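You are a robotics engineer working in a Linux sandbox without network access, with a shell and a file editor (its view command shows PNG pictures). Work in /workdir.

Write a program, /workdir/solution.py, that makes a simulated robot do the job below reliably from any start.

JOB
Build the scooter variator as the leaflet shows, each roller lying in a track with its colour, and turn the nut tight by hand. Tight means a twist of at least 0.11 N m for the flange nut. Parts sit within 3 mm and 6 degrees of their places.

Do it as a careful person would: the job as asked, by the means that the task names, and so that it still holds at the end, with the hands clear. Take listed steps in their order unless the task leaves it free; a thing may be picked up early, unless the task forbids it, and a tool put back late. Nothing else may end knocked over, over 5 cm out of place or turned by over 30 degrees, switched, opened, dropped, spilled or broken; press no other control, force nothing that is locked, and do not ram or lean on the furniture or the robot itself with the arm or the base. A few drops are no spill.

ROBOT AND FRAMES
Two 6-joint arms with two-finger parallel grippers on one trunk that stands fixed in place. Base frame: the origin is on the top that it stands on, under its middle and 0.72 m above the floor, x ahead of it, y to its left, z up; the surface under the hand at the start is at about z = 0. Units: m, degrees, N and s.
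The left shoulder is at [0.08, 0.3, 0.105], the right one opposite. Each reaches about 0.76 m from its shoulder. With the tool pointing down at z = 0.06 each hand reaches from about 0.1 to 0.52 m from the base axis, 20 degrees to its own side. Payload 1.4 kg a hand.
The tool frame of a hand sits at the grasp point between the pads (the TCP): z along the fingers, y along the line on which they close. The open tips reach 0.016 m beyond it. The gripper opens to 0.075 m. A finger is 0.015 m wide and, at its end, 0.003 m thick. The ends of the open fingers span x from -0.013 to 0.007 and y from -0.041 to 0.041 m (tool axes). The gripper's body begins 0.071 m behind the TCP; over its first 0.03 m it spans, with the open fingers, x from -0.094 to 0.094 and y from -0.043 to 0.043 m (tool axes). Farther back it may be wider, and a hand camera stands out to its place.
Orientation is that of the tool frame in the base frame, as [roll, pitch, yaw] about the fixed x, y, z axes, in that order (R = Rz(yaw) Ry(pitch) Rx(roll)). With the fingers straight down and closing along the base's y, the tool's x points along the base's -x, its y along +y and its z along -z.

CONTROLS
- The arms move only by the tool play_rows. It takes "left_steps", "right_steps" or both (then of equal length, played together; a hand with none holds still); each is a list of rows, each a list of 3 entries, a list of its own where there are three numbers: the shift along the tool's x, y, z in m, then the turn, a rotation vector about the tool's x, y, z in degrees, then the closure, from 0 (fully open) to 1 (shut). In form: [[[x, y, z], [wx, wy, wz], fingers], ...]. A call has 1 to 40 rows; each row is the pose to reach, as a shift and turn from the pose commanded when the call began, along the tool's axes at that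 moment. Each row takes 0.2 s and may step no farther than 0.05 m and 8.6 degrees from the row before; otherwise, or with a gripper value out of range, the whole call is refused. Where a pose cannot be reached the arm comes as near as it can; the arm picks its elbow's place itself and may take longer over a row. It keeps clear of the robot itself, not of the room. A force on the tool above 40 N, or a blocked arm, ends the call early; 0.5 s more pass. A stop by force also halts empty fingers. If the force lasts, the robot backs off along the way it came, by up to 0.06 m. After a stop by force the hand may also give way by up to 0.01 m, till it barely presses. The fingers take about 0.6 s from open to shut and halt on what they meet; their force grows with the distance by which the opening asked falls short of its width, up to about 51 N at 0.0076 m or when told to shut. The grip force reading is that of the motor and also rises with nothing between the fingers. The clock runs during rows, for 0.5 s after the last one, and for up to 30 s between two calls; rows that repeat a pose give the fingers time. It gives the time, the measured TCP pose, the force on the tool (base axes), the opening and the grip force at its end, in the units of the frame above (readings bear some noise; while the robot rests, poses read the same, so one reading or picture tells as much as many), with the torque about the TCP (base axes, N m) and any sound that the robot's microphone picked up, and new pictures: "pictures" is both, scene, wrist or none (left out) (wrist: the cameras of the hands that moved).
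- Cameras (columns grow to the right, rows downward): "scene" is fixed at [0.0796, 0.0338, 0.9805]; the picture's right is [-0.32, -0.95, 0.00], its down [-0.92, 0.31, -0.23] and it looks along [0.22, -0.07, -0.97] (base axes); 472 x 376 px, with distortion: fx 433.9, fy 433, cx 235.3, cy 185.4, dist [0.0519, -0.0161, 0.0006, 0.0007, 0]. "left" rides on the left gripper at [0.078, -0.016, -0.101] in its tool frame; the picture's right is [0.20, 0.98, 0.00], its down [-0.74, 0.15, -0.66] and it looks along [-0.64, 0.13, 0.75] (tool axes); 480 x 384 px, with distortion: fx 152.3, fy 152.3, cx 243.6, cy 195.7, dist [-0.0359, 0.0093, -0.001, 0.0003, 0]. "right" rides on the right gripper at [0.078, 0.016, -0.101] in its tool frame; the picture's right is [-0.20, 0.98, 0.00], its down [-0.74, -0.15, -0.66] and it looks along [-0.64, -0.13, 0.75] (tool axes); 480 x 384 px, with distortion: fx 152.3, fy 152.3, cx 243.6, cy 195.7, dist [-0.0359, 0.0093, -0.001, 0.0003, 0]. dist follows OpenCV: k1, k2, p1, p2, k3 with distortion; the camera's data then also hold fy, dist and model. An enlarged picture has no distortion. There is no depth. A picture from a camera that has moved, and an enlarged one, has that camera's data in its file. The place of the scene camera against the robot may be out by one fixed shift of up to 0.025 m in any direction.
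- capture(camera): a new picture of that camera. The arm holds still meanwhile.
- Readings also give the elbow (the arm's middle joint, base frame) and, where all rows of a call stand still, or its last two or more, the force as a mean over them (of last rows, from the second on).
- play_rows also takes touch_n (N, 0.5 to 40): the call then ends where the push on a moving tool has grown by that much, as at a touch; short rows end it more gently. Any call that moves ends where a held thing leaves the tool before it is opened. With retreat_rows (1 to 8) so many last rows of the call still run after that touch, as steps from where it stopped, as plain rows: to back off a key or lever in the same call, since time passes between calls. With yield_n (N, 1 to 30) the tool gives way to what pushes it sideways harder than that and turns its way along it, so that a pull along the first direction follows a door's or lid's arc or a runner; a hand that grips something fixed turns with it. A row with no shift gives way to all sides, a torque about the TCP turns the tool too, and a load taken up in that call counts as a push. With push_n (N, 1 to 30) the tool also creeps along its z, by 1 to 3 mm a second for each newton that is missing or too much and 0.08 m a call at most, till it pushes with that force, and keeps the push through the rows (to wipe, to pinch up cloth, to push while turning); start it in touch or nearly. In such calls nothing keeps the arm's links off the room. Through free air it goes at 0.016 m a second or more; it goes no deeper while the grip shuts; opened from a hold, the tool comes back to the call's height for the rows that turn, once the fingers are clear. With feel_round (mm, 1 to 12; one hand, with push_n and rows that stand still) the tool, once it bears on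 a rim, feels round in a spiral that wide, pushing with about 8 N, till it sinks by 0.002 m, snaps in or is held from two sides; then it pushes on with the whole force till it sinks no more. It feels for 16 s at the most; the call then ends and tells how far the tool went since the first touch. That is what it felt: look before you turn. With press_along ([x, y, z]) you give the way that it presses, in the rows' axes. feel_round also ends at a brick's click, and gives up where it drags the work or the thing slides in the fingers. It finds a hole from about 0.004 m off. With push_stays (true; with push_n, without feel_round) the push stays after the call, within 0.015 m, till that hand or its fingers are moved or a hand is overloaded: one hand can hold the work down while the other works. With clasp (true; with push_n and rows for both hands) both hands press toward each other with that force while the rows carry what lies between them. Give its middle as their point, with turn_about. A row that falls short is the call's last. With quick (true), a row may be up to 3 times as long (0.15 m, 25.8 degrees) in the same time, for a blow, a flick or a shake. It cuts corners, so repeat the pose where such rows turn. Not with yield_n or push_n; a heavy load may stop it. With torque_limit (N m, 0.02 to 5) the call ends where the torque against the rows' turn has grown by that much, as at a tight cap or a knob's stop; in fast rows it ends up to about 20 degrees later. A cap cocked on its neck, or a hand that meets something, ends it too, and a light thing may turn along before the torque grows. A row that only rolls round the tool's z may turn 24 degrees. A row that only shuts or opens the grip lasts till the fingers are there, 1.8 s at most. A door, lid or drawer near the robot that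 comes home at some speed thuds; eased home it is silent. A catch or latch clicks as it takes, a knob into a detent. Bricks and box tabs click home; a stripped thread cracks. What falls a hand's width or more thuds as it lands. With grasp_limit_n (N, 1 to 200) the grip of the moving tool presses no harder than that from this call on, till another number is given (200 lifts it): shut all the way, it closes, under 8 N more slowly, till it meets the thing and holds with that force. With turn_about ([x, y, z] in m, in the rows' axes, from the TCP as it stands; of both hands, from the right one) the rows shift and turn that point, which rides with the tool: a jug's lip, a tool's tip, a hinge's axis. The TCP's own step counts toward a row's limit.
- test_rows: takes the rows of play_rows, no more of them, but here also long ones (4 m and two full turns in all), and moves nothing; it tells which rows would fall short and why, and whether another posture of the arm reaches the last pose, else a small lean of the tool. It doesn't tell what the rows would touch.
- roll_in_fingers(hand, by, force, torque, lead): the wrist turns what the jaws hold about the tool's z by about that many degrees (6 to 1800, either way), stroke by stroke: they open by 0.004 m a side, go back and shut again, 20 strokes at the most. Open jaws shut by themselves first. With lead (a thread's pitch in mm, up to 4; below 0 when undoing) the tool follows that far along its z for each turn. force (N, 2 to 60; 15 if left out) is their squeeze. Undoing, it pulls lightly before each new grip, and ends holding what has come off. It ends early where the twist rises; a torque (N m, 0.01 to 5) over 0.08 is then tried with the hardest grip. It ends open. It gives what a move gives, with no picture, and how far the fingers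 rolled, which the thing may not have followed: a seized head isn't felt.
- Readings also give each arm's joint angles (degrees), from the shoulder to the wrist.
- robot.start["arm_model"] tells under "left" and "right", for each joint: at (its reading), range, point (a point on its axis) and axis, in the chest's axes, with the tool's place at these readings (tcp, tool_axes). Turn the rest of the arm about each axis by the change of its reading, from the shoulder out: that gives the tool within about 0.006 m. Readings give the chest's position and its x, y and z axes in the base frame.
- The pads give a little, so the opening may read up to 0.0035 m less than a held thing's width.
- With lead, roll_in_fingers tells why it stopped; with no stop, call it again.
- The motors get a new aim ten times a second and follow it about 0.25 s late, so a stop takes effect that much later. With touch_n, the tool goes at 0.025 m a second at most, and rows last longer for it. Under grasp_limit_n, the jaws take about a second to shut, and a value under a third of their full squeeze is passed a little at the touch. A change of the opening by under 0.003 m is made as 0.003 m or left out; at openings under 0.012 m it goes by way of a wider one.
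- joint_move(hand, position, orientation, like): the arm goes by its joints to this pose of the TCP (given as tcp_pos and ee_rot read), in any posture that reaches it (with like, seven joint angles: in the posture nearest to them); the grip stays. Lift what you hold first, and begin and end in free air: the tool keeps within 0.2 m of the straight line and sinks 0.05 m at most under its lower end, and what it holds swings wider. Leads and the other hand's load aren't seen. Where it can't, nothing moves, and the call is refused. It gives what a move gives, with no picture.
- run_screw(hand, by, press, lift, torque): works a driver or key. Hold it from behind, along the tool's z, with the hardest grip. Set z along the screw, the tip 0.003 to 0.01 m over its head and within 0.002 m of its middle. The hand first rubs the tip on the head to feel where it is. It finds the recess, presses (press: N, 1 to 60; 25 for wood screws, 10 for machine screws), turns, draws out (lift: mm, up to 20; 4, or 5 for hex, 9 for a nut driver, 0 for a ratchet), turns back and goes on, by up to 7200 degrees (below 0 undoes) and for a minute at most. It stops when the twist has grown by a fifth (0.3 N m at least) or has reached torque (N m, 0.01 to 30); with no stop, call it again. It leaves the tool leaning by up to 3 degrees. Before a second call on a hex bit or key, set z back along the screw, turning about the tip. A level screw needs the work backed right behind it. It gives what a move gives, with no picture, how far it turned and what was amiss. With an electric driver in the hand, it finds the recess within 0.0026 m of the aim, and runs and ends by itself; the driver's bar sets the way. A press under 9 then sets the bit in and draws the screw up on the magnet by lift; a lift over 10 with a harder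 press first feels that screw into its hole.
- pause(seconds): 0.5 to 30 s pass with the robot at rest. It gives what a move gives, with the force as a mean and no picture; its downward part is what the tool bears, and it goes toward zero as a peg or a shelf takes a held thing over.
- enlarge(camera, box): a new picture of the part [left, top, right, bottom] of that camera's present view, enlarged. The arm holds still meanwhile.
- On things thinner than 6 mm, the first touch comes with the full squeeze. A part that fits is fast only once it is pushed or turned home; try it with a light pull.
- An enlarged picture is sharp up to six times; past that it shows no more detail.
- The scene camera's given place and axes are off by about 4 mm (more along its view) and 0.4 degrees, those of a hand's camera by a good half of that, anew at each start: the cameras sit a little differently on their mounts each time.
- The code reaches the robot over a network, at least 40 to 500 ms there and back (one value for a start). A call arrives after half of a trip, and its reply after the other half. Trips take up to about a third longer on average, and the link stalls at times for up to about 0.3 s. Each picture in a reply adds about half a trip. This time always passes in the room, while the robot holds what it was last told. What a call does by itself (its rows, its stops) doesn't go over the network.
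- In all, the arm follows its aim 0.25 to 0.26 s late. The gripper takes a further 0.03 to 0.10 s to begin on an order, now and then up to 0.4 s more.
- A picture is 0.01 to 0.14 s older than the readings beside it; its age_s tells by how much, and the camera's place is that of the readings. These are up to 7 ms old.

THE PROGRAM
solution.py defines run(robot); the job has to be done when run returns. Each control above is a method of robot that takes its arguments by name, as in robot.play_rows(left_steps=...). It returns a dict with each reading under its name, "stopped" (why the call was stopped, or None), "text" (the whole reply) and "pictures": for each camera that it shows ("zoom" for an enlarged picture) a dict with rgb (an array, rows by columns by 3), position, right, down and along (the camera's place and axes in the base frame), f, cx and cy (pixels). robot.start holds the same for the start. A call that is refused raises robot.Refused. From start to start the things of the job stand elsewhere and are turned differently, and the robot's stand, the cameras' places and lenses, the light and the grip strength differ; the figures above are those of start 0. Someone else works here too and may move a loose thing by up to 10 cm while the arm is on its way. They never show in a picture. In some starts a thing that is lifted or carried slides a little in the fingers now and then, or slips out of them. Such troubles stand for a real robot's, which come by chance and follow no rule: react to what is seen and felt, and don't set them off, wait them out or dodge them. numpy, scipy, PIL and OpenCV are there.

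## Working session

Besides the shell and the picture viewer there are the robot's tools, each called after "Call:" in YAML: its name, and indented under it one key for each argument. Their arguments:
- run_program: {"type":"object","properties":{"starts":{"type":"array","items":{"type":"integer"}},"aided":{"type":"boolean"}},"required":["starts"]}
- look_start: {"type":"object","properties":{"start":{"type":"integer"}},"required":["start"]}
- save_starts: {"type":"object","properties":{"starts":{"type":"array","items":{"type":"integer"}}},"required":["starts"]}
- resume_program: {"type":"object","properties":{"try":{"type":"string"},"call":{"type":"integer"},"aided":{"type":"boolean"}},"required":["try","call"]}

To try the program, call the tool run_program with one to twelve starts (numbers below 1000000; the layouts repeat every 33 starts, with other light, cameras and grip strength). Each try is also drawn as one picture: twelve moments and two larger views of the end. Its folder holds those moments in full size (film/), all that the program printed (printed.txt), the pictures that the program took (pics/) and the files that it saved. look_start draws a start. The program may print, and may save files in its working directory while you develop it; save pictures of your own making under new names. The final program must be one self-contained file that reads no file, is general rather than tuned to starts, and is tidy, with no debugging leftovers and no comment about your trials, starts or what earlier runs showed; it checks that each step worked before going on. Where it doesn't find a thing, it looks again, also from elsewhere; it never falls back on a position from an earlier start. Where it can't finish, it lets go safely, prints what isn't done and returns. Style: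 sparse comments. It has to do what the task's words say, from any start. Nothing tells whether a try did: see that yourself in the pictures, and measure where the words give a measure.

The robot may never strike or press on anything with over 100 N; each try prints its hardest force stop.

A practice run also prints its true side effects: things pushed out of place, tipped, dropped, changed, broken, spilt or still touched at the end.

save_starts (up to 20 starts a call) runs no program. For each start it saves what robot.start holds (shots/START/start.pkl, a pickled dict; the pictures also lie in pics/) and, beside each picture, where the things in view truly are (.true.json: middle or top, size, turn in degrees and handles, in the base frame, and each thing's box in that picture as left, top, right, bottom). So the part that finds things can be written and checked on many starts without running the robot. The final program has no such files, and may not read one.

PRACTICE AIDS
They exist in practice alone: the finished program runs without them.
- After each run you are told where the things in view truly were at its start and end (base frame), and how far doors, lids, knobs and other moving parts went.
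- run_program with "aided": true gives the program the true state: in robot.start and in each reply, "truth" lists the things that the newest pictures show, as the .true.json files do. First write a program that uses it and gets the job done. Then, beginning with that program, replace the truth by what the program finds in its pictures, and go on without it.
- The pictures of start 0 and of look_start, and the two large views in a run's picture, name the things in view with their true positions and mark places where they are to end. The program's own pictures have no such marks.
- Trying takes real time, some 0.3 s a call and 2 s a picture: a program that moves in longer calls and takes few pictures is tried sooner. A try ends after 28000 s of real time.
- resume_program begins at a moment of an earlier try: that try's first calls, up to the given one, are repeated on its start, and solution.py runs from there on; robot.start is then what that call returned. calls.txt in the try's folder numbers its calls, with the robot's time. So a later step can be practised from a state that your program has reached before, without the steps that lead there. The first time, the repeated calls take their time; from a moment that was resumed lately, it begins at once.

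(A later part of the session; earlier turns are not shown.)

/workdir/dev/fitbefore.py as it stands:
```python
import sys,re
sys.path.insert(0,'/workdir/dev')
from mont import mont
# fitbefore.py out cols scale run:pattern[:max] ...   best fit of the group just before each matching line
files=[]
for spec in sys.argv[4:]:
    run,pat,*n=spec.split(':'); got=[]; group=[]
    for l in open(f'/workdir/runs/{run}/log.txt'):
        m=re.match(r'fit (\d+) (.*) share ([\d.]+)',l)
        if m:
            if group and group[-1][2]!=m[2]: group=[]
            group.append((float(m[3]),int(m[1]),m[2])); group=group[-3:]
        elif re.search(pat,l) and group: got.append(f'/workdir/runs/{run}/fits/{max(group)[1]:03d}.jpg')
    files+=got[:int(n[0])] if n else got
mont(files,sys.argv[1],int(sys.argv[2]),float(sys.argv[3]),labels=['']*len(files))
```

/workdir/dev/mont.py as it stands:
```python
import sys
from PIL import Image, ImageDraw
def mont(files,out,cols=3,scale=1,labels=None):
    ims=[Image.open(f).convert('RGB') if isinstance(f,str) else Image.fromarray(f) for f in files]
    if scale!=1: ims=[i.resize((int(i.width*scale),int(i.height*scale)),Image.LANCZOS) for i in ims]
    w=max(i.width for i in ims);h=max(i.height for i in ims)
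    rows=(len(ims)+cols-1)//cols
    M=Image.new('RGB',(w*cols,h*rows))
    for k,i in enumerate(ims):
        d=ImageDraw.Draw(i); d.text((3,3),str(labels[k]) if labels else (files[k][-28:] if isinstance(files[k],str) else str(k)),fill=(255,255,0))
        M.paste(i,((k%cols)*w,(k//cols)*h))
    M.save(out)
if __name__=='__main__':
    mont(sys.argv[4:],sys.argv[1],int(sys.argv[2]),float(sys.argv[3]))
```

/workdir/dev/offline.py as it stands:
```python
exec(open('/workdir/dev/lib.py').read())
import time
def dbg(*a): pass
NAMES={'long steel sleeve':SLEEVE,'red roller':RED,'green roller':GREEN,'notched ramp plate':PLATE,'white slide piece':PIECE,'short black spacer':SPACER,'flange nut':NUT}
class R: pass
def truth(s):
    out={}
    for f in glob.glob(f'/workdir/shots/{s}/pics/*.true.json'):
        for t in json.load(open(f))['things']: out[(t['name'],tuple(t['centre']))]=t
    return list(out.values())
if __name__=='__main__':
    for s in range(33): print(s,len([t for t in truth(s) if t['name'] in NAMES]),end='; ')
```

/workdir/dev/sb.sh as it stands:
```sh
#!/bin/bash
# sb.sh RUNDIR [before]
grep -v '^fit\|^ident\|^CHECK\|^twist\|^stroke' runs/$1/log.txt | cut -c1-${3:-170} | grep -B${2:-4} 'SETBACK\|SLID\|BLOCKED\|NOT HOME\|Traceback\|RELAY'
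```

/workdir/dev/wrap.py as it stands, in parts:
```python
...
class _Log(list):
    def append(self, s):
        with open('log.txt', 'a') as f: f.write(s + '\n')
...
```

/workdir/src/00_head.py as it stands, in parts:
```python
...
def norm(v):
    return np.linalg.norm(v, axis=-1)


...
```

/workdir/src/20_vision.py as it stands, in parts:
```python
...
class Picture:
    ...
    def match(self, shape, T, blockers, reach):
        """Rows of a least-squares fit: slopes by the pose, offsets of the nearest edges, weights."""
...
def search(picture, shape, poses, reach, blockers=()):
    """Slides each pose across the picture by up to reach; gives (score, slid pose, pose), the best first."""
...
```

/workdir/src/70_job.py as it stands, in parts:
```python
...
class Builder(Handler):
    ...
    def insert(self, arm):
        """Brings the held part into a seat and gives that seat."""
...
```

```bash
cd /workdir && export OMP_NUM_THREADS=1 && cat > exp/idn.py <<'E'
__name__='x'
exec(open('/workdir/dev/offline.py').read())
import re,sys
rows=[]
for f in sorted(glob.glob('/workdir/runs/0*_start*/log.txt')):
    if f[14:17]<sys.argv[1]: continue
    s=int(re.search(r'start(\d+)',f)[1])%33; T=truth(s)
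    for l in open(f):
        if l.startswith('CHECK'): break
        m=re.match(r'ident (\w+) (.*) ([\d.]+) contrast ([\d.]+) tilt ([\d.]+) \[(.*)\]',l)
        if m:
            p=np.array(m[6].split(),float)/1e3
            d=min([norm(np.array(t['centre'])[:2]-p[:2]) for t in T if t['name'] in NAMES and NAMES[t['name']].name==m[2]]+[9])
            rows.append((d<.035,m[2],float(m[3]),float(m[4]),m[1],s,p[:2].round(3),f[14:17]))
print(len(rows))
for r in sorted(rows,key=lambda r:r[:4]):
    if not r[0] or r[3]<.8 or r[2]<.62: print(*r)
E
python exp/idn.py 015
```

```text
325
False nut 0.53 0.96 scene 8 [ 0.165 -0.033] 020
False nut 0.53 1.0 scene 7 [ 0.413 -0.118] 020
False nut 0.56 1.0 scene 14 [0.484 0.204] 020
False nut 0.59 0.6 scene 2 [ 0.375 -0.303] 020
False nut 0.61 0.44 scene 10 [ 0.018 -0.195] 020
False nut 0.63 0.52 scene 2 [ 0.245 -0.675] 020
False nut 0.72 1.0 scene 2 [ 0.373 -0.447] 020
False nut 0.93 1.0 right 10 [ 0.273 -0.593] 022
False nut 0.95 1.0 right 10 [ 0.269 -0.598] 028
False nut 0.96 1.0 right 10 [ 0.273 -0.602] 020
False red roller 0.5 0.42 scene 10 [-0.138 -0.284] 020
False red roller 0.51 0.6 right 14 [-0.004 -0.579] 020
False red roller 0.53 0.54 scene 10 [-0.144 -0.133] 020
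False red roller 0.55 0.62 right 14 [-0.032 -0.63 ] 020
False red roller 0.56 0.6 right 14 [ 0.024 -0.527] 020
False red roller 0.57 0.88 right 19 [ 0.016 -0.562] 028
False red roller 0.59 0.56 scene 2 [-0.074 -0.605] 020
False red roller 0.65 0.35 scene 10 [-0.134 -0.163] 020
False red roller 0.76 1.0 scene 27 [0.182 0.358] 028
False red roller 0.81 1.0 left 19 [0.242 0.346] 028
False sleeve 0.5 0.73 scene 16 [0.131 0.046] 022
False sleeve 0.51 0.46 scene 10 [ 0.372 -0.522] 020
False sleeve 0.51 0.83 scene 27 [ 0.228 -0.179] 028
False sleeve 0.52 0.79 scene 14 [0.354 0.03 ] 020
False sleeve 0.53 0.48 scene 14 [0.368 0.085] 022
False sleeve 0.54 0.71 scene 2 [0.672 0.214] 020
False sleeve 0.55 0.56 scene 2 [ 0.388 -0.298] 020
False sleeve 0.56 0.58 right 2 [0.664 0.212] 020
False sleeve 0.57 0.46 right 2 [0.075 0.231] 020
False sleeve 0.58 0.56 right 10 [0.086 0.208] 020
False sleeve 0.59 0.44 scene 2 [ 0.244 -0.655] 020
False sleeve 0.71 0.71 scene 14 [0.169 0.355] 020
False sleeve 0.76 0.58 right 10 [0.681 0.312] 020
False sleeve 0.87 0.23 scene 10 [-0.078 -0.82 ] 020
False slide piece 0.5 0.85 scene 22 [ 0.115 -0.096] 028
False slide piece 0.51 0.83 scene 2 [ 0.227 -0.679] 020
False slide piece 0.52 0.58 right 2 [0.085 0.261] 020
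False slide piece 0.54 0.54 right 10 [0.098 0.246] 020
False slide piece 0.59 0.6 scene 14 [0.174 0.354] 020
False slide piece 0.65 0.77 scene 8 [ 0.15  -0.229] 020
False slide piece 0.67 0.77 right 28 [0.703 0.414] 028
False slide piece 1.0 0.71 right 28 [ 0.144 -0.336] 028
False spacer 0.51 0.75 scene 12 [ 0.169 -0.025] 022
False spacer 0.51 0.77 scene 14 [0.36  0.029] 020
False spacer 0.53 0.21 scene 8 [0.42  0.115] 020
False spacer 0.53 0.69 scene 2 [ 0.384 -0.283] 020
False spacer 0.55 0.56 scene 2 [ 0.227 -0.671] 020
False spacer 0.56 0.42 scene 2 [0.031 0.22 ] 020
False spacer 0.56 0.69 right 2 [0.654 0.223] 020
False spacer 0.58 0.58 right 2 [0.09  0.235] 020
False spacer 0.6 0.4 right 10 [0.108 0.221] 020
False spacer 0.6 0.65 scene 14 [ 0.156 -0.183] 020
False spacer 0.62 0.44 scene 10 [-0.064 -0.815] 020
False spacer 0.69 0.42 scene 2 [0.1   0.229] 020
True green roller 0.6 1.0 scene 19 [0.358 0.375] 028
True green roller 0.6 1.0 scene 19 [0.356 0.431] 028
True ramp plate 0.83 0.71 scene 2 [ 0.311 -0.636] 020
True red roller 0.5 0.62 scene 12 [0.178 0.119] 022
True red roller 0.57 1.0 scene 14 [0.174 0.374] 020
True red roller 0.62 0.5 scene 27 [0.163 0.268] 028
True red roller 0.69 0.58 scene 12 [0.18  0.162] 022
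True sleeve 0.5 1.0 scene 2 [ 0.129 -0.155] 020
True sleeve 0.51 0.79 scene 14 [ 0.166 -0.182] 022
True sleeve 0.58 0.6 scene 18 [0.135 0.004] 022
True sleeve 0.63 0.73 scene 17 [ 0.256 -0.167] 022
True sleeve 0.64 0.73 right 2 [ 0.124 -0.157] 020
True sleeve 0.69 0.71 right 14 [ 0.166 -0.18 ] 022
True sleeve 0.71 0.75 scene 7 [ 0.257 -0.257] 020
True sleeve 0.72 0.75 scene 7 [ 0.257 -0.256] 022
True sleeve 0.75 0.67 scene 27 [0.465 0.132] 028
True sleeve 0.75 0.71 scene 23 [ 0.449 -0.107] 028
True sleeve 0.76 0.73 scene 12 [0.407 0.056] 022
True sleeve 0.79 0.65 right 22 [ 0.01  -0.151] 028
True sleeve 0.81 0.71 scene 8 [0.42  0.101] 020
True sleeve 0.81 0.73 scene 28 [ 0.471 -0.021] 028
True sleeve 0.82 0.69 scene 15 [ 0.348 -0.086] 028
True sleeve 0.82 0.73 scene 10 [ 0.282 -0.455] 028
True sleeve 0.84 0.52 scene 22 [-0.003 -0.173] 028
True sleeve 0.85 0.67 scene 15 [ 0.348 -0.086] 022
```

```bash
cd /workdir && dev/sb.sh 028_start10 9 200; echo ======; dev/sb.sh 028_start23 12 200 | head -70
```

```text
entered spacer 0.2 [ -0.1    0.59 -16.19] [ -0.31  -0.64 -15.74]
lowered spacer 3.0 [ 0.36 -1.25 -0.01] [ 0.27 -0.93 19.57]
seated spacer 0.77 110 [ 0.37  0.58  0.29  3.49 -1.02 -0.  ] [ 0.37  0.58 73.29] tilt 3.6
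plan nut 1.4 right lean 0.0 tilt 0.0
table nut 0.88/88 0.88/74
   moved [-0.5  -2.23 -0.    0.    0.    0.4 ] contrast 1.00 tilt 0.0 [ 268.65 -600.38    6.  ]
table nut 0.92/95 0.92/80
   moved [ 0.53  0.8  -0.    0.    0.    0.11] contrast 1.00 tilt 0.0 [ 269.13 -599.54    6.  ]
pick nut right short -0.0 [-0.34  0.51  0.02  0.01 -0.1   0.06]
SETBACK the fingers missed the nut call 699 tip [ 269.44 -600.13    3.8 ] fixture [ 300.52 -198.34]
plan nut 1.4 right lean 0.0 tilt 0.0
table nut 0.94/99 0.94/84
   moved [  0.4    0.32   0.     0.    -0.   -17.39] contrast 1.00 tilt 0.0 [ 269.51 -599.19    6.  ]
table nut 0.89/88 0.89/75
   moved [ 0.19 -0.73  0.    0.   -0.   -0.34] contrast 0.98 tilt 0.0 [ 269.53 -599.94    6.  ]
pick nut right short -0.7 [ 0.4  -0.55  0.74  0.13 -0.39 -0.04]
SETBACK the fingers missed the nut call 716 tip [ 269.11 -599.51    2.93] fixture [ 300.52 -198.34]
======
table red roller 0.77/56 0.77/47
   moved [ 3.94 -0.68 -0.    0.   -0.   -0.14] contrast 1.00 tilt 0.0 [167.64 150.51  19.15]
table red roller 0.77/55 0.77/46
   moved [ 1.24 -0.34 -0.    0.   -0.    0.17] contrast 1.00 tilt 0.0 [166.59 151.25  19.15]
pick red roller left short -0.8 [ 0.11 -0.02  0.83  0.28  0.03  0.04]
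load red roller 0.79 50 0 depth 0.67 astray 0.48 raw [-0.94  0.18  2.21 -0.28 -0.42 -0.16] fused [-0.02 -0.    0.8  -0.02 -0.04 -0.01] w 13.1
load red roller 0.82 51 0 depth 0.24 astray 0.04 raw [-1.08  0.17  1.57 -0.34 -0.42 -0.02] fused [-0.07 -0.02  0.07 -0.02 -0.01 -0.  ] w 13.1
load red roller 0.68 40 0 depth 0.80 astray 0.08 raw [-1.42  0.27  2.01  0.55 -0.71  0.21] fused [-0.2  -0.    0.18  0.04 -0.02  0.01] w 13.0
aim red roller [ -0.14  -6.44 -14.46] [-0.22  0.   -0.4 ] [-63.  45. -43.  85.  -3.  85.]
load red roller 0.64 35 0 depth 1.28 astray 0.27 raw [-1.82  0.21  2.32  0.61 -1.06 -0.21] fused [-0.48 -0.06  0.31  0.05 -0.05 -0.02] w 13.0
aim red roller [-0.12  0.09  0.5 ] [ 0.15 -0.   -0.03] [-64.  47. -43.  83.  -3.  85.]
entered red roller 2.6 [-0.46 -0.23 -6.08] [0.61 0.94 3.33]
BLOCKED red roller 0
--
table nut 0.93/97 0.93/82
   moved [-0.42 -0.12  0.   -0.    0.   -0.39] contrast 1.00 tilt 0.0 [ 177.72 -352.46    6.  ]
pick nut right short 0.2 [-0.28  0.22 -0.25 -0.22 -0.12  0.12]
load nut 0.86 100 0 depth 0.11 astray 0.16 raw [ 0.06  0.12  0.16 -0.01 -0.21  0.03] fused [ 0.04  0.07  0.16 -0.02 -0.15  0.  ] w 16.4
load nut 0.82 95 0 depth 0.43 astray 0.11 raw [-0.2   0.03  0.38 -0.28  0.09 -0.14] fused [-0.09  0.05  0.21 -0.04  0.06 -0.01] w 16.4
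load nut 0.86 100 0 depth 0.65 astray 0.10 raw [-0.3  -0.03  0.57  0.14  0.4   0.08] fused [-0.06  0.    0.23  0.01  0.28  0.01] w 16.4
aim nut [-0.13  0.77 -7.66] [-0.09  0.18  0.26] [35.  4. 10. 72.  2. 93.]
load nut 0.86 100 0 depth 0.58 astray 0.11 raw [-0.28  0.01  0.5  -0.22  0.08 -0.06] fused [-0.11  0.04  0.25 -0.03  0.05 -0.01] w 16.4
aim nut [0.21 0.27 1.13] [-0.01 -0.04  0.22] [35.  4. 11. 70.  2. 93.]
entered nut -0.3 [ 0.02  0.17 -1.28] [ 0.27  0.33 -2.32]
lowered nut 2.7 [ 0.17 -0.39  0.29] [ 0.08 -0.2  19.64]
CALL 771 play_rows stopped in row 2 (right hand): the held thing left the tool; the commanded pose is now the measured one | clock: 1034.9 left_tcp_pos: [0.1501, 0.4559, 0.205] left_ee_rot: [179.9, 20
SETBACK the right arm was stopped in row 2 (right hand): the held thing left the tool; the commanded pose is now the measured one call 772 tip [ 281.81 -100.45  106.54] fixture [ 282.59 -101.17]
seated nut 0.41 79 [-0.33 -0.63  0.73 -5.85  3.25  0.68] [-0.33 -0.63 88.23] tilt 6.7
seated nut 0.5 100 [-0.49  0.19  1.83  0.34 -0.85 -0.32] [-0.49  0.19 89.33] tilt 0.9
seated nut 0.44 27 [ 0.47 -0.06 -9.26 -4.05 -0.1  50.31] [ 0.47 -0.06 78.24] tilt 3.9
SETBACK no nut is to be seen call 873 tip [222.71 369.65 187.43] fixture [ 282.49 -101.05]
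```

```bash
cd /workdir && sed -n '1,3p' runs/028_start10/calls.txt | cut -c1-200; grep -n -E '^(69[0-9]|70[0-1]|71[2-7]|73[0-6])\b' runs/028_start10/calls.txt | cut -c1-200; grep -v '^fit\|^twist\|^stroke' runs/028_start10/log.txt | grep -A12 'SETBACK' | tail -13 | cut -c1-200; python dev/fitbefore.py view/z.png 3 0.9 "028_start10:^table nut" "028_start10:^load nut:2"
```

```text
1 0.8 s joint_move
2 3.0 s play_rows
3 3.7 s play_rows
690:690 666.8 s enlarge
691:691 668.2 s play_rows
692:692 669.0 s play_rows
693:693 669.8 s play_rows
694:694 670.5 s play_rows
695:695 671.3 s play_rows
696:696 672.0 s play_rows
697:697 672.8 s play_rows
698:698 673.8 s play_rows
699:699 674.7 s play_rows
700:700 675.7 s play_rows
701:701 679.5 s play_rows
712:712 689.7 s play_rows
713:713 690.5 s play_rows
714:714 691.2 s play_rows
715:715 692.2 s play_rows
716:716 693.2 s play_rows
717:717 694.1 s play_rows
730:730 708.2 s play_rows
731:731 709.0 s play_rows
732:732 709.8 s play_rows
733:733 710.5 s play_rows
734:734 711.3 s play_rows
735:735 712.0 s play_rows
736:736 713.0 s play_rows
SETBACK the fingers missed the nut call 716 tip [ 269.11 -599.51    2.93] fixture [ 300.52 -198.34]
CHECK calls 720 built 12 cpu 99
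plan nut 1.4 right lean 0.0 tilt 0.0
table nut 0.90/93 0.89/77
   moved [-0.25  1.05  0.    0.   -0.   16.33] contrast 1.00 tilt 0.0 [ 269.53 -598.87    6.  ]
table nut 0.92/96 0.92/81
   moved [ 0.11  0.36  0.   -0.    0.    0.2 ] contrast 1.00 tilt 0.0 [ 269.63 -598.5     6.  ]
pick nut right short -0.6 [ 0.66  0.18  0.59 -0.06 -0.17 -0.02]
load nut 0.92 114 1 depth -1.42 astray 0.94 raw [ 2.35 -0.2  -1.89 -0.03 -0.23 -0.5 ] fused [ 1.53 -0.22 -0.71  0.08 -0.02 -0.04] w 16.0
load nut 0.9 112 0 depth 0.02 astray 0.10 raw [ 0.82  0.03 -1.18 -0.06 -0.37 -0.49] fused [ 0.05 -0.07 -0.09  0.02 -0.27 -0.05] w 16.0
CHECK calls 740 built 12 cpu 101
load nut 0.94 116 0 depth -0.52 astray 0.14 raw [ 1.1   0.11 -1.64 -0.03 -0.74 -0.49] fused [ 0.11 -0.06 -0.24  0.02 -0.52 -0.05] w 16.0
aim nut [ -0.04   0.3  -11.12] [ 0.17 -0.14 -0.24] [13.  1. 13. 79. -1. 70.]
```

View /workdir/view/z.png

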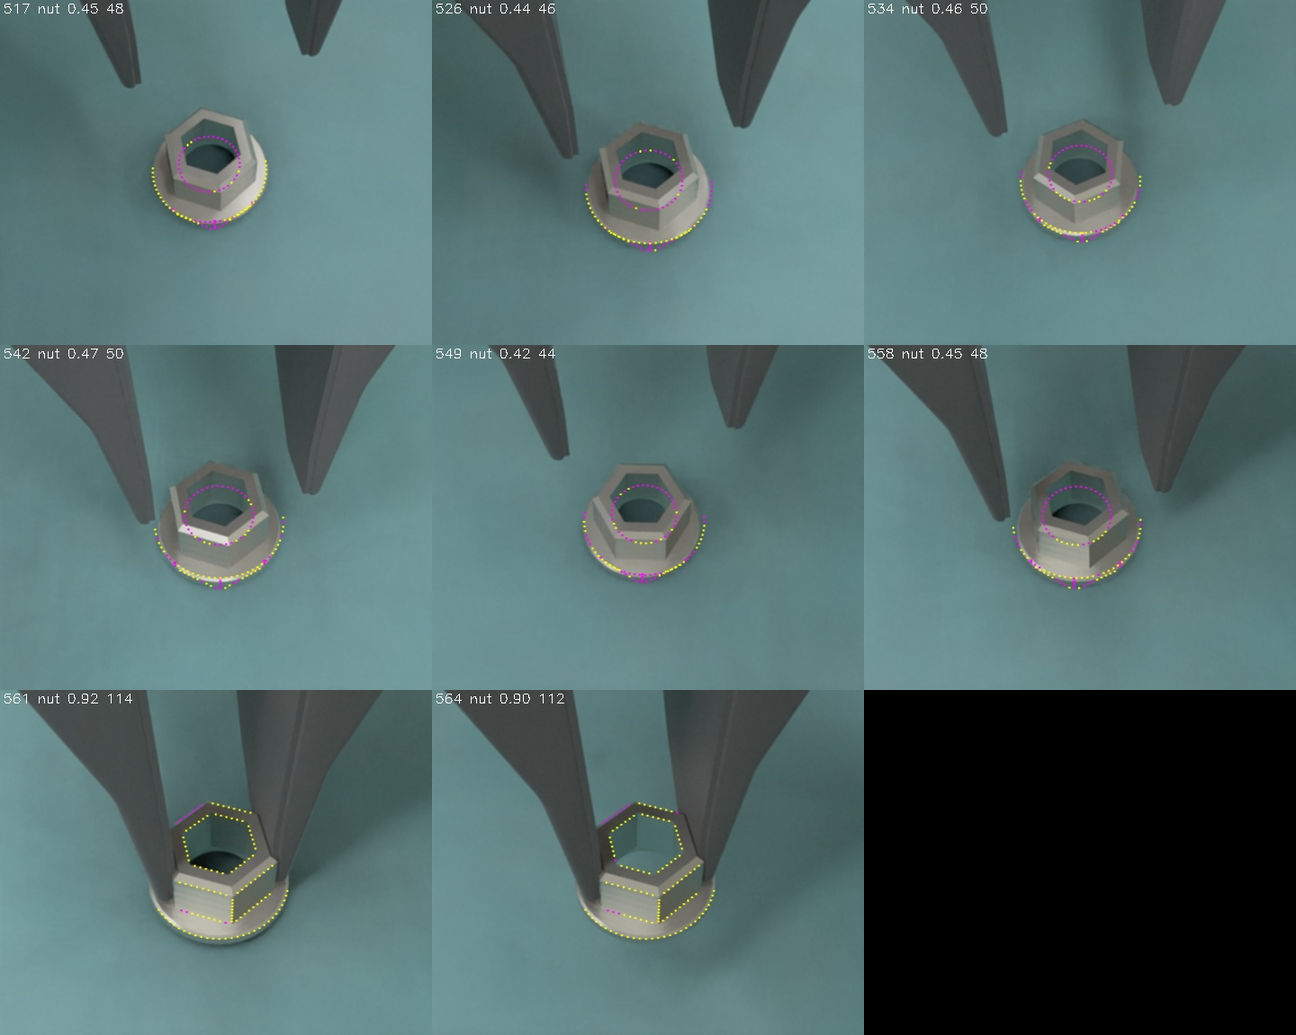

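```bash
cd /workdir && grep -v '^twist\|^stroke' runs/028_start23/log.txt | grep -A75 'CALL 771' | cut -c1-150 | awk '!/^fit/ || NR<14'; sed -n '766,790p' runs/028_start23/calls.txt | tr '\n' ';'; python dev/fitbefore.py view/z.png 3 0.9 "028_start23:^seated nut:6"
```

```text
CALL 771 play_rows stopped in row 2 (right hand): the held thing left the tool; the commanded pose is now the measured one | clock: 1034.9 left_tcp_po
SETBACK the right arm was stopped in row 2 (right hand): the held thing left the tool; the commanded pose is now the measured one call 772 tip [ 281.8
fit 565 fixture share 0.81 n 137 moved [-0.77  0.    0.95 -0.03  0.04  0.25]
fit 566 nut share 0.41 n 79 moved [-0.33 -0.63 -0.77 -5.85  3.25  0.68]
fit 567 nut share 0.35 n 71 moved [ 0.76  0.1   0.43 -0.82 -5.45  1.7 ]
fit 568 nut share 0.32 n 32 moved [ 1.49 -1.74 -0.79 -9.76 -0.71 -6.13]
seated nut 0.41 79 [-0.33 -0.63  0.73 -5.85  3.25  0.68] [-0.33 -0.63 88.23] tilt 6.7
fit 569 fixture share 0.66 n 161 moved [ 1.54  0.73 -0.42 -0.08 -0.02  0.21]
fit 570 nut share 0.49 n 95 moved [ 0.02 -0.03  1.06  0.61  0.1  -0.37]
fit 571 nut share 0.36 n 69 moved [-0.97  0.49 -0.62  2.57  3.25 -0.13]
fit 572 nut share 0.50 n 100 moved [-0.49  0.19  0.33  0.34 -0.85 -0.32]
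seated nut 0.5 100 [-0.49  0.19  1.83  0.34 -0.85 -0.32] [-0.49  0.19 89.33] tilt 0.9
fit 573 fixture share 0.60 n 161 moved [-0.79  0.24 -0.9  -0.13 -0.04 -0.4 ]
seated nut 0.44 27 [ 0.47 -0.06 -9.26 -4.05 -0.1  50.31] [ 0.47 -0.06 78.24] tilt 3.9
ident left nut 0.51 contrast 0.73 tilt 111.0 [216.35 -32.96   9.73]
ident left nut 0.70 contrast 0.42 tilt 111.0 [ 196.75 -131.22    9.73]
766 1028.2 s play_rows;767 1029.3 s play_rows;768 1030.4 s play_rows;769 1031.8 s play_rows;770 1033.8 s play_rows;771 1034.9 s play_rows;772 1036.0 s joint_move;773 1037.3 s play_rows;774 1038.6 s play_rows;775 1042.1 s play_rows;776 1043.2 s joint_move;777 1043.6 s capture;778 1050.6 s play_rows;779 1051.0 s enlarge;780 1051.9 s enlarge;781 1055.7 s play_rows;782 1056.1 s enlarge;783 1057.1 s enlarge;784 1063.8 s play_rows;785 1064.9 s joint_move;786 1069.5 s play_rows;787 1069.9 s enlarge;788 1070.9 s enlarge;789 1075.8 s play_rows;790 1076.2 s capture;
```

View /workdir/view/z.png

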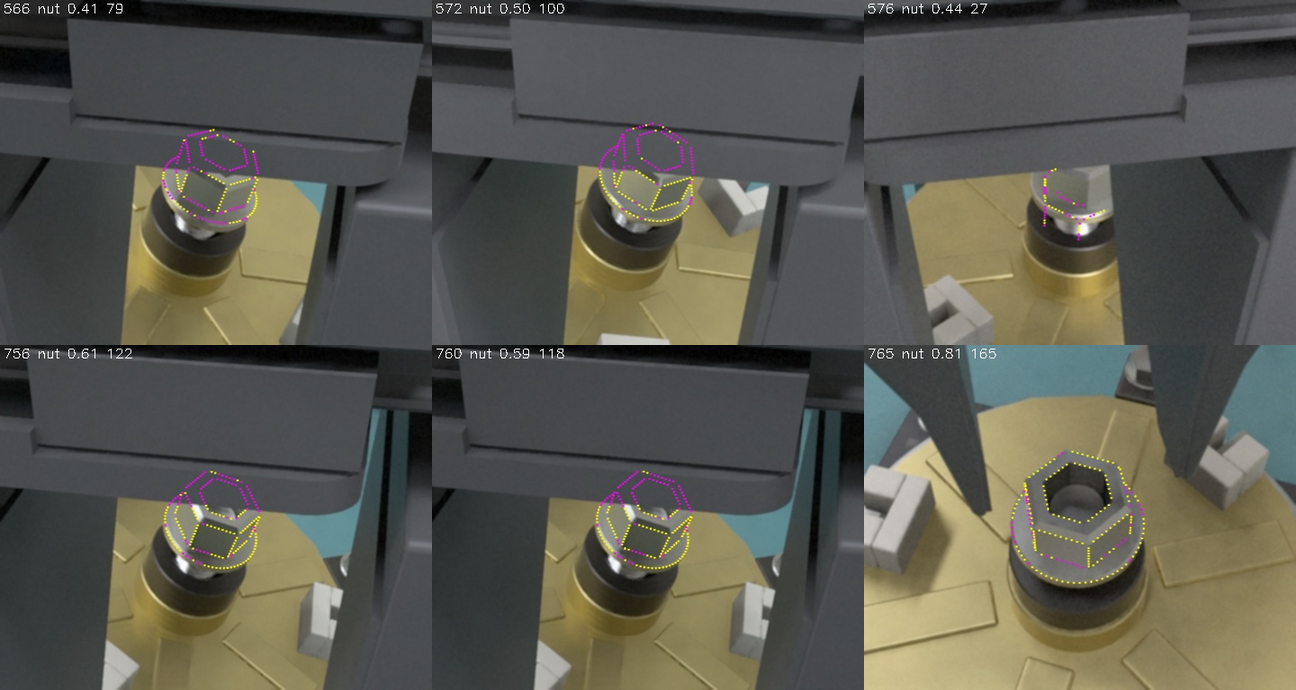

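```bash
cd /workdir && python - <<'E'
import glob,re,collections
d=collections.defaultdict(list)
for f in sorted(glob.glob('runs/0*_start*/log.txt')):
    if f[5:8]<'018': continue
    L=[l for l in open(f) if l.startswith(('entered','lowered','BLOCKED'))]
    for a,b in zip(L,L[1:]+['']):
        m=re.match(r'entered (.*?) (-?[\d.]+) \[',a)
        if m:
            n=re.match(r'lowered .*? (-?[\d.]+) \[',b)
            d[m[1].split()[-1]].append((float(m[2]),float(n[1]) if n else None,f[5:8]+'/'+f.split('start')[1].split('/')[0]))
for k,v in d.items():
    print(k,len(v),'entered>0.8:',sorted([x for x in v if x[0]>.8],key=lambda x:x[0])); print('    lowered',sorted(x[1] for x in v if x[1] is not None)[::max(1,len(v)//15)],max(x[1] for x in v if x[1] is not None))
E
dev/sb.sh 028_start19 7 170 | tail -75
```

```text
sleeve 28 entered>0.8: []
    lowered [-2.1, -2.1, -1.4, -1.3, -1.3, -1.1, -0.8, -0.8, -0.7, -0.7, -0.6, -0.6, -0.6, -0.5, -0.5, -0.4, -0.4, -0.3, -0.2, -0.2, -0.1, -0.1, -0.0, 0.2, 0.2, 0.2, 0.3, 0.4] 0.4
roller 164 entered>0.8: [(0.9, 0.1, '028/10'), (1.0, 0.4, '022/14'), (1.1, 0.2, '022/14'), (1.2, 0.3, '020/10'), (1.2, 0.4, '022/7'), (1.3, 0.3, '020/10'), (1.3, 0.2, '028/16'), (1.4, 0.3, '020/2'), (1.4, 0.5, '022/17'), (1.5, -0.4, '028/22'), (1.9, 0.8, '028/23'), (2.1, None, '020/10'), (2.1, None, '028/19'), (2.5, None, '020/10'), (2.6, None, '028/19'), (2.6, None, '028/23'), (3.0, None, '020/10'), (3.6, None, '028/19'), (15.2, None, '020/10')]
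    lowered [-1.4, -0.8, -0.6, -0.5, -0.4, -0.3, -0.2, -0.1, 0.0, -0.0, 0.1, 0.2, 0.3, 0.3, 0.4, 0.4] 0.8
plate 24 entered>0.8: []
    lowered [0.0, 0.4, 1.5, 1.5, 1.6, 1.7, 1.7, 1.7, 1.8, 1.8, 1.8, 1.9, 1.9, 2.0, 2.1, 2.1, 2.2, 2.2, 2.3, 2.3, 2.3, 2.4, 2.5, 2.6] 2.6
piece 66 entered>0.8: []
    lowered [0.3, 0.3, 0.4, 0.5, 0.6, 0.7, 0.8, 0.9, 0.9, 1.0, 1.1, 1.1, 1.2, 1.3, 1.6, 1.9, 2.2] 2.6
spacer 20 entered>0.8: []
    lowered [1.8, 1.8, 1.9, 2.2, 2.3, 2.3, 2.3, 2.4, 2.5, 2.5, 2.6, 2.6, 2.6, 2.7, 2.7, 2.8, 3.0, 3.2, 3.2, 3.3] 3.3
nut 20 entered>0.8: [(4.8, None, '020/2')]
    lowered [1.7, 1.8, 1.9, 2.1, 2.2, 2.4, 2.7, 2.8, 2.9, 2.9, 3.0, 3.1, 3.3, 3.4, 3.5, 3.6, 3.6, 3.6, 3.7] 3.7
load red roller 0.7 35 0 depth -0.28 astray 0.26 raw [-0.79  0.2   0.76 -0.17 -0.34 -0.74] fused [-0.14  0.05 -0.23 -0.01 -0.02 -0.05] w 13.0
aim red roller [ 0.49  0.14 -0.56] [-0.03  0.    0.14] [-43.   8.  17.  66.   1. 106.]
entered red roller -0.0 [-0.29  0.13 -3.48] [-0.69 -0.58 -1.62]
lowered red roller -0.0 [-0.29  0.13 -3.48] [-0.69 -0.58 -1.62]
seated red roller 0.81 142 [ 0.63  0.3   0.21 -0.22 -0.    0.62] [22.04 13.07 53.21] tilt 0.2
plan red roller 2.4 right lean 0.0 tilt 0.0
table red roller
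SETBACK the red roller is not where it was call 238 tip [  17.38 -561.31   53.91] fixture [300.09 101.09]
--
load green roller 0.87 55 0 depth 0.15 astray 0.40 raw [-0.04  0.07  0.79 -0.21 -0.02 -0.09] fused [ 0.24  0.01  0.34 -0.02  0.01 -0.01] w 13.0
load green roller 0.85 50 0 depth 0.30 astray 0.12 raw [-0.54  0.16  0.63 -0.47 -0.32 -0.58] fused [-0.11  0.05 -0.02 -0.04 -0.01 -0.04] w 13.0
load green roller 0.77 46 0 depth 0.30 astray 0.06 raw [-0.49  0.14  0.67 -0.36 -0.18 -0.29] fused [-0.07  0.04  0.01 -0.03 -0.   -0.02] w 13.0
aim green roller [  0.29  -2.38 -11.46] [-0.13 -0.   -0.52] [-42.  11.  10.  69.   1.  46.]
load green roller 0.81 54 0 depth -0.84 astray 0.22 raw [-0.01 -0.01 -0.37 -0.18  0.05 -0.02] fused [-0.04 -0.   -0.31 -0.01  0.   -0.  ] w 13.0
aim green roller [0.63 0.25 1.03] [ 0.26 -0.    0.03] [-43.  13.  12.  67.   1.  46.]
entered green roller 2.6 [-0.9   0.17 -6.06] [ 0.83 -1.42  3.65]
BLOCKED green roller 0
load green roller 0.73 44 0 depth 0.13 astray 0.04 raw [-0.39  0.1   0.53 -0.03 -0.2  -0.2 ] fused [-0.04  0.02 -0.01 -0.   -0.   -0.01] w 13.0
aim green roller [  0.45  -0.27 -10.86] [-0.08  0.    0.17] [-43.  12.  10.  69.   1.  47.]
load green roller 0.81 54 0 depth -0.61 astray 0.19 raw [-0.12 -0.02 -0.16 -0.05  0.06  0.14] fused [-0.07 -0.02 -0.22 -0.    0.    0.01] w 13.0
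aim green roller [ 0.45 -0.37 -1.69] [-0.17  0.    0.29] [-43.  12.  12.  67.   1.  47.]
entered green roller 2.1 [ 0.25  0.72 -5.61] [ 0.34 -0.08  2.4 ]
BLOCKED green roller 0
load green roller 0.76 48 0 depth 0.03 astray 0.05 raw [-0.35  0.07  0.45 -0.01 -0.15 -0.1 ] fused [-0.05  0.01 -0.02 -0.   -0.   -0.01] w 13.0
aim green roller [  0.55  -1.42 -10.07] [ 0.13 -0.   -0.  ] [-43.  12.  10.  69.   1.  46.]
load green roller 0.75 50 0 depth -0.84 astray 0.25 raw [-0.06 -0.12 -0.38 -0.25  0.38  0.73] fused [-0.12 -0.05 -0.27 -0.02 -0.    0.05] w 13.0
aim green roller [ 0.34  0.02 -0.22] [ 0.15  0.   -0.19] [-43.  13.  11.  67.   1.  46.]
entered green roller 3.6 [ 0.28 -0.18 -7.14] [-0.63  0.34  1.87]
BLOCKED green roller 1.2
--
table slide piece 0.87/75 0.86/62
   moved [-0.25 -1.86  0.    0.   -0.   -0.13] contrast 1.00 tilt 0.0 [412.08   2.81   8.5 ]
table slide piece 0.84/70 0.84/59
   moved [-0.95 -1.12  0.    0.   -0.   -0.18] contrast 1.00 tilt 0.0 [413.24   3.71   8.5 ]
pick slide piece left short -0.9 [ 0.57 -0.8   0.72  0.31 -0.15  0.18]
load slide piece 0.75 82 0 depth 0.13 astray 0.22 raw [-0.17  0.05  0.49  0.46  1.57  0.21] fused [ 0.04 -0.03  0.25  0.06  1.18  0.02] w 17.0
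load slide piece 0.8 87 0 depth 0.58 astray 0.07 raw [-0.49  0.11  0.76  0.41  0.64  0.31] fused [-0.12 -0.01  0.2   0.05  0.46  0.03] w 17.0
SETBACK the slide piece can't reach its seat as it is held call 582 tip [412.09   3.48  42.2 ] fixture [299.75 100.03]
--
load slide piece 0.62 48 0 depth 0.89 astray 0.13 raw [-1.94 -0.09  2.91  0.78  1.11 -0.85] fused [-0.17 -0.02  0.26  0.09  0.8  -0.1 ] w 16.9
aim slide piece [0.8  0.31 0.02] [-0.2   0.87 -0.18] [ 59.  33. -20.  47.  -1.   3.]
load slide piece 0.61 51 0 depth 1.02 astray 0.15 raw [-2.06 -0.13  3.01  0.51  1.31 -0.79] fused [-0.24  0.    0.31  0.05  0.94 -0.09] w 16.9
aim slide piece [ 0.19 -0.51 -0.68] [-0.21  0.51 -0.16] [ 59.  32. -19.  47.  -1.   3.]
entered slide piece -0.7 [ 0.89  0.74 -5.78] [-2.6  -3.33 -5.54]
lowered slide piece 2.6 [1.7  0.27 0.43] [ 1.22  0.23 19.35]
seated slide piece 0.79 63 [ 1.24  0.21  0.37 -0.59 -0.34 -0.28] [21.49 37.64 58.07] tilt 0.7
plan slide piece 7.0 right lean 40.0 tilt 0.0 RELAY [ 0.2  -0.02] 0.0 40.0
table slide piece 0.89/73 0.89/61
   moved [-0.09 -6.7   0.   -0.    0.    0.74] contrast 1.00 tilt 0.0 [ 573.58 -100.69    8.5 ]
table slide piece 0.83/62 0.83/53
   moved [-0.25  0.05 -0.   -0.   -0.   -0.05] contrast 1.00 tilt 0.0 [ 573.44 -100.48    8.5 ]
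pick slide piece right short 0.4 [ 0.11 -0.12 -0.62  0.27  0.09  0.18]
load slide piece 0.62 61 0 depth -0.25 astray 0.70 raw [ 0.74  0.67 -0.74 -0.74  5.2  -0.76] fused [ 0.23  0.34  0.08 -0.19  3.97 -0.01] w 13.0
load slide piece 0.62 56 1 depth -1.33 astray 1.00 raw [ 1.11  1.06 -1.54 -0.01  8.32 -0.09] fused [-0.01  0.44  0.04 -0.09  6.32  0.15] w 13.0
SLID slide piece [-0.49  0.51  0.64 -0.09  8.26  0.16]
load slide piece 0.6 55 0 depth -0.94 astray 1.06 raw [ 0.9   1.16 -1.2   0.43  8.31  0.08] fused [-0.49  0.51  0.64 -0.09  8.26  0.16] w 13.0
plan slide piece 1.6 left lean 0.0 tilt 0.0
table slide piece
SETBACK the slide piece is not where it was call 749 tip [199.78 -14.38  46.8 ] fixture [299.46 100.41]
```

```bash
cd /workdir && grep -n -B32 -A22 'slide piece is not where' runs/028_start19/log.txt | cut -c1-140 | grep -v ':fit.*fixture'
```

```text
879-ident right slide piece 0.90 contrast 1.00 tilt 0.0 [198.77 -14.66   8.5 ]
880-CHECK calls 744 built 10 cpu 116
881-plan slide piece 1.6 left lean 0.0 tilt 0.0
882-fit 620 slide piece share 0.13 n 16 moved [ 0.04 -0.12  0.    0.01 -0.06  2.45]
883-fit 621 slide piece share 0.20 n 20 moved [-0.54 -0.64  0.1  -0.22  0.26  1.94]
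884-fit 622 slide piece share 0.14 n 13 moved [-0.03  1.32  0.03  0.36 -0.03 -5.43]
885-fit 623 slide piece share 0.10 n 10 moved [ 0.2  -1.09 -0.31 -0.24 -0.13 -0.4 ]
886-fit 624 slide piece share 0.11 n 13 moved [ 0.11 -0.51  0.2  -4.11  0.03 -0.06]
887-fit 625 slide piece share 0.12 n 14 moved [ 0.03 -0.53 -0.06 -4.12 -0.03 -0.3 ]
888-fit 626 slide piece share 0.13 n 14 moved [-0.67  0.54 -0.02 -0.01 -0.11 -1.68]
889-fit 627 slide piece share 0.16 n 25 moved [-0.97  0.09  0.39 -0.01  0.2   0.11]
890-fit 628 slide piece share 0.14 n 21 moved [-0.21  0.37 -0.12  4.    0.07 -0.15]
891-fit 629 slide piece share 0.13 n 17 moved [-0.05  0.14 -0.75  2.4  -0.02  0.14]
892-fit 630 slide piece share 0.11 n 8 moved [ 1.21 -0.24 -0.1  -0.07 -2.24 -0.08]
893-fit 631 slide piece share 0.13 n 14 moved [ 0.2  -0.03 -0.04 -0.15  1.25  0.05]
894-fit 632 slide piece share 0.15 n 16 moved [-1.47  0.09  0.19 -0.08  8.23  0.13]
895-fit 633 slide piece share 0.19 n 26 moved [ 1.19 -0.07  0.13 -0.03 -3.59 -0.04]
896-fit 634 slide piece share 0.13 n 17 moved [ 4.8  -0.41 -7.04 -1.42 -6.39 -4.13]
897-fit 635 slide piece share 0.23 n 24 moved [-2.62 -1.18  2.89 -5.02  0.62  2.31]
898-fit 636 slide piece share 0.20 n 22 moved [  3.54   2.82  -2.38   3.89 -15.22  -5.25]
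899-fit 637 slide piece share 0.18 n 19 moved [-1.45 -2.45 -1.62 -3.2   5.96 -5.8 ]
900-fit 638 slide piece share 0.20 n 23 moved [-1.   -0.97  0.28 -4.12  0.74 12.21]
901-fit 639 slide piece share 0.16 n 17 moved [ -2.95   0.33  -1.84   3.25 -12.46  -3.21]
902-fit 640 slide piece share 0.16 n 23 moved [-0.31 -7.69 13.85  6.3  -6.35 -2.09]
903-fit 641 slide piece share 0.17 n 27 moved [-0.95 -1.99  3.83 -4.79  0.46 -0.51]
904-fit 642 slide piece share 0.18 n 30 moved [-4.03 -2.49 -0.48  4.02 -0.46  1.58]
905-fit 643 slide piece share 0.16 n 23 moved [ 6.87  0.53 -3.64  3.15 -0.96  3.34]
906-fit 644 slide piece share 0.17 n 13 moved [ -0.21  -5.95   4.16   3.92  -4.34 -24.9 ]
907-fit 645 slide piece share 0.17 n 18 moved [ 1.61  3.09  0.98  5.68 -3.34  7.52]
908-fit 646 slide piece share 0.16 n 18 moved [-1.41  0.84  0.66 -1.15  6.43  1.77]
909-fit 647 slide piece share 0.16 n 25 moved [ 0.61  0.86  0.02 -0.89 -3.92 -0.63]
910-table slide piece
911:SETBACK the slide piece is not where it was call 749 tip [199.78 -14.38  46.8 ] fixture [299.46 100.41]
912-fit 648 slide piece share 0.20 n 36 moved [-14.     2.52   2.06   0.12  -0.14 -18.39]
913-fit 649 slide piece share 0.13 n 24 moved [ 0.72 -1.26 -1.48  0.45  0.21  9.34]
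914-fit 650 slide piece share 0.12 n 22 moved [  4.53   9.43 -10.47  -8.75  -0.7   -0.32]
915-fit 651 slide piece share 0.15 n 26 moved [ 2.45  7.74 -4.41  0.38 -0.42 -0.4 ]
916-fit 652 slide piece share 0.18 n 29 moved [ 0.57 -4.56 -1.42  0.16 -0.03 17.31]
917-fit 653 slide piece share 0.22 n 34 moved [ 0.75  1.28  0.12  0.46 -0.12  1.72]
918-fit 654 slide piece share 0.18 n 31 moved [-1.59  9.79  0.87  9.71 -0.41  0.33]
919-fit 655 slide piece share 0.14 n 25 moved [ 0.34  6.   -2.48 19.07 -0.34  0.09]
920-fit 656 slide piece share 0.16 n 27 moved [ 7.04 -2.36 -6.94 -1.18 -5.06 -0.32]
921-fit 657 slide piece share 0.15 n 26 moved [ 4.92 -2.62 -8.31 -1.09  4.48 -0.33]
922-fit 658 slide piece share 0.19 n 35 moved [-3.69  1.28 -5.31  0.99  7.5  -0.04]
923-fit 659 slide piece share 0.18 n 34 moved [-1.63  1.45 -6.04  0.99 -2.39 -0.01]
924-fit 660 slide piece share 0.30 n 55 moved [-1.95 -1.05  0.22  0.38  0.44  0.56]
925-fit 661 slide piece share 0.30 n 54 moved [-2.27  3.65  1.83 -0.75  0.74  2.02]
926-fit 662 slide piece share 0.31 n 64 moved [ 0.62  1.06 -0.62  5.52  0.04 -0.14]
927-fit 663 slide piece share 0.36 n 57 moved [ 10.05 -15.88  16.87   6.71   1.7   -0.19]
928-fit 664 slide piece share 0.38 n 59 moved [ 14.69 -21.83  11.29   0.66   0.72  -8.37]
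929-fit 665 slide piece share 0.36 n 56 moved [ 17.07 -17.01  10.49   0.7    1.04   2.98]
930-fit 666 slide piece share 0.20 n 35 moved [ -0.36  -0.47   1.26 -10.18  -0.08  -0.58]
931-fit 667 slide piece share 0.25 n 44 moved [-0.41  1.03  1.94  1.86 -0.93  1.75]
932-fit 668 slide piece share 0.36 n 68 moved [  9.62   4.91  -6.93   0.42 -14.02   0.62]
933-fit 669 slide piece share 0.37 n 71 moved [ 7.3   5.26 -8.86  0.45 -4.96  0.75]
```

```bash
cd /workdir && python - <<'E'
import sys; sys.path.insert(0,'dev')
from mont import mont
import re
L=open('runs/028_start19/log.txt').read().split('\n')
i=next(k for k,l in enumerate(L) if 'ident right slide piece 0.90' in l)
fs=[(float(m[2]),int(m[1])) for l in L[i-14:i] if (m:=re.match(r'fit (\d+) slide piece share ([\d.]+)',l))]
print(fs)
mont([f'runs/028_start19/fits/{n:03d}.jpg' for n in (max(fs)[1],621,647)],'view/z.png',3,.9,labels=['']*3)
E
grep -A200 'slide piece is not where' runs/028_start19/log.txt | grep -v '^fit' | head -8
```

```text
[(0.9, 608), (0.6, 609), (0.49, 610), (0.28, 611), (0.55, 612), (0.49, 613), (0.56, 614), (0.35, 615), (0.6, 616), (0.42, 617), (0.53, 618), (0.44, 619)]
SETBACK the slide piece is not where it was call 749 tip [199.78 -14.38  46.8 ] fixture [299.46 100.41]
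ident scene slide piece 0.52 contrast 0.69 tilt 90.0 [-33.95 748.18   7.  ]
seated slide piece 0.11 8 [ 0.03 -0.37  0.18  1.94  1.3   4.54] [ 20.74 -36.67  57.88] tilt 2.3
seated slide piece 0.27 41 [0.74 0.32 2.41 0.11 5.9  2.95] [ 21.7  -36.94  60.11] tilt 5.9
ident right slide piece 0.81 contrast 0.94 tilt 0.0 [248.9  -71.48   8.5 ]
CHECK calls 774 built 10 cpu 126
plan slide piece 1.7 left lean 0.0 tilt 0.0
table slide piece 0.83/65 0.83/55
```

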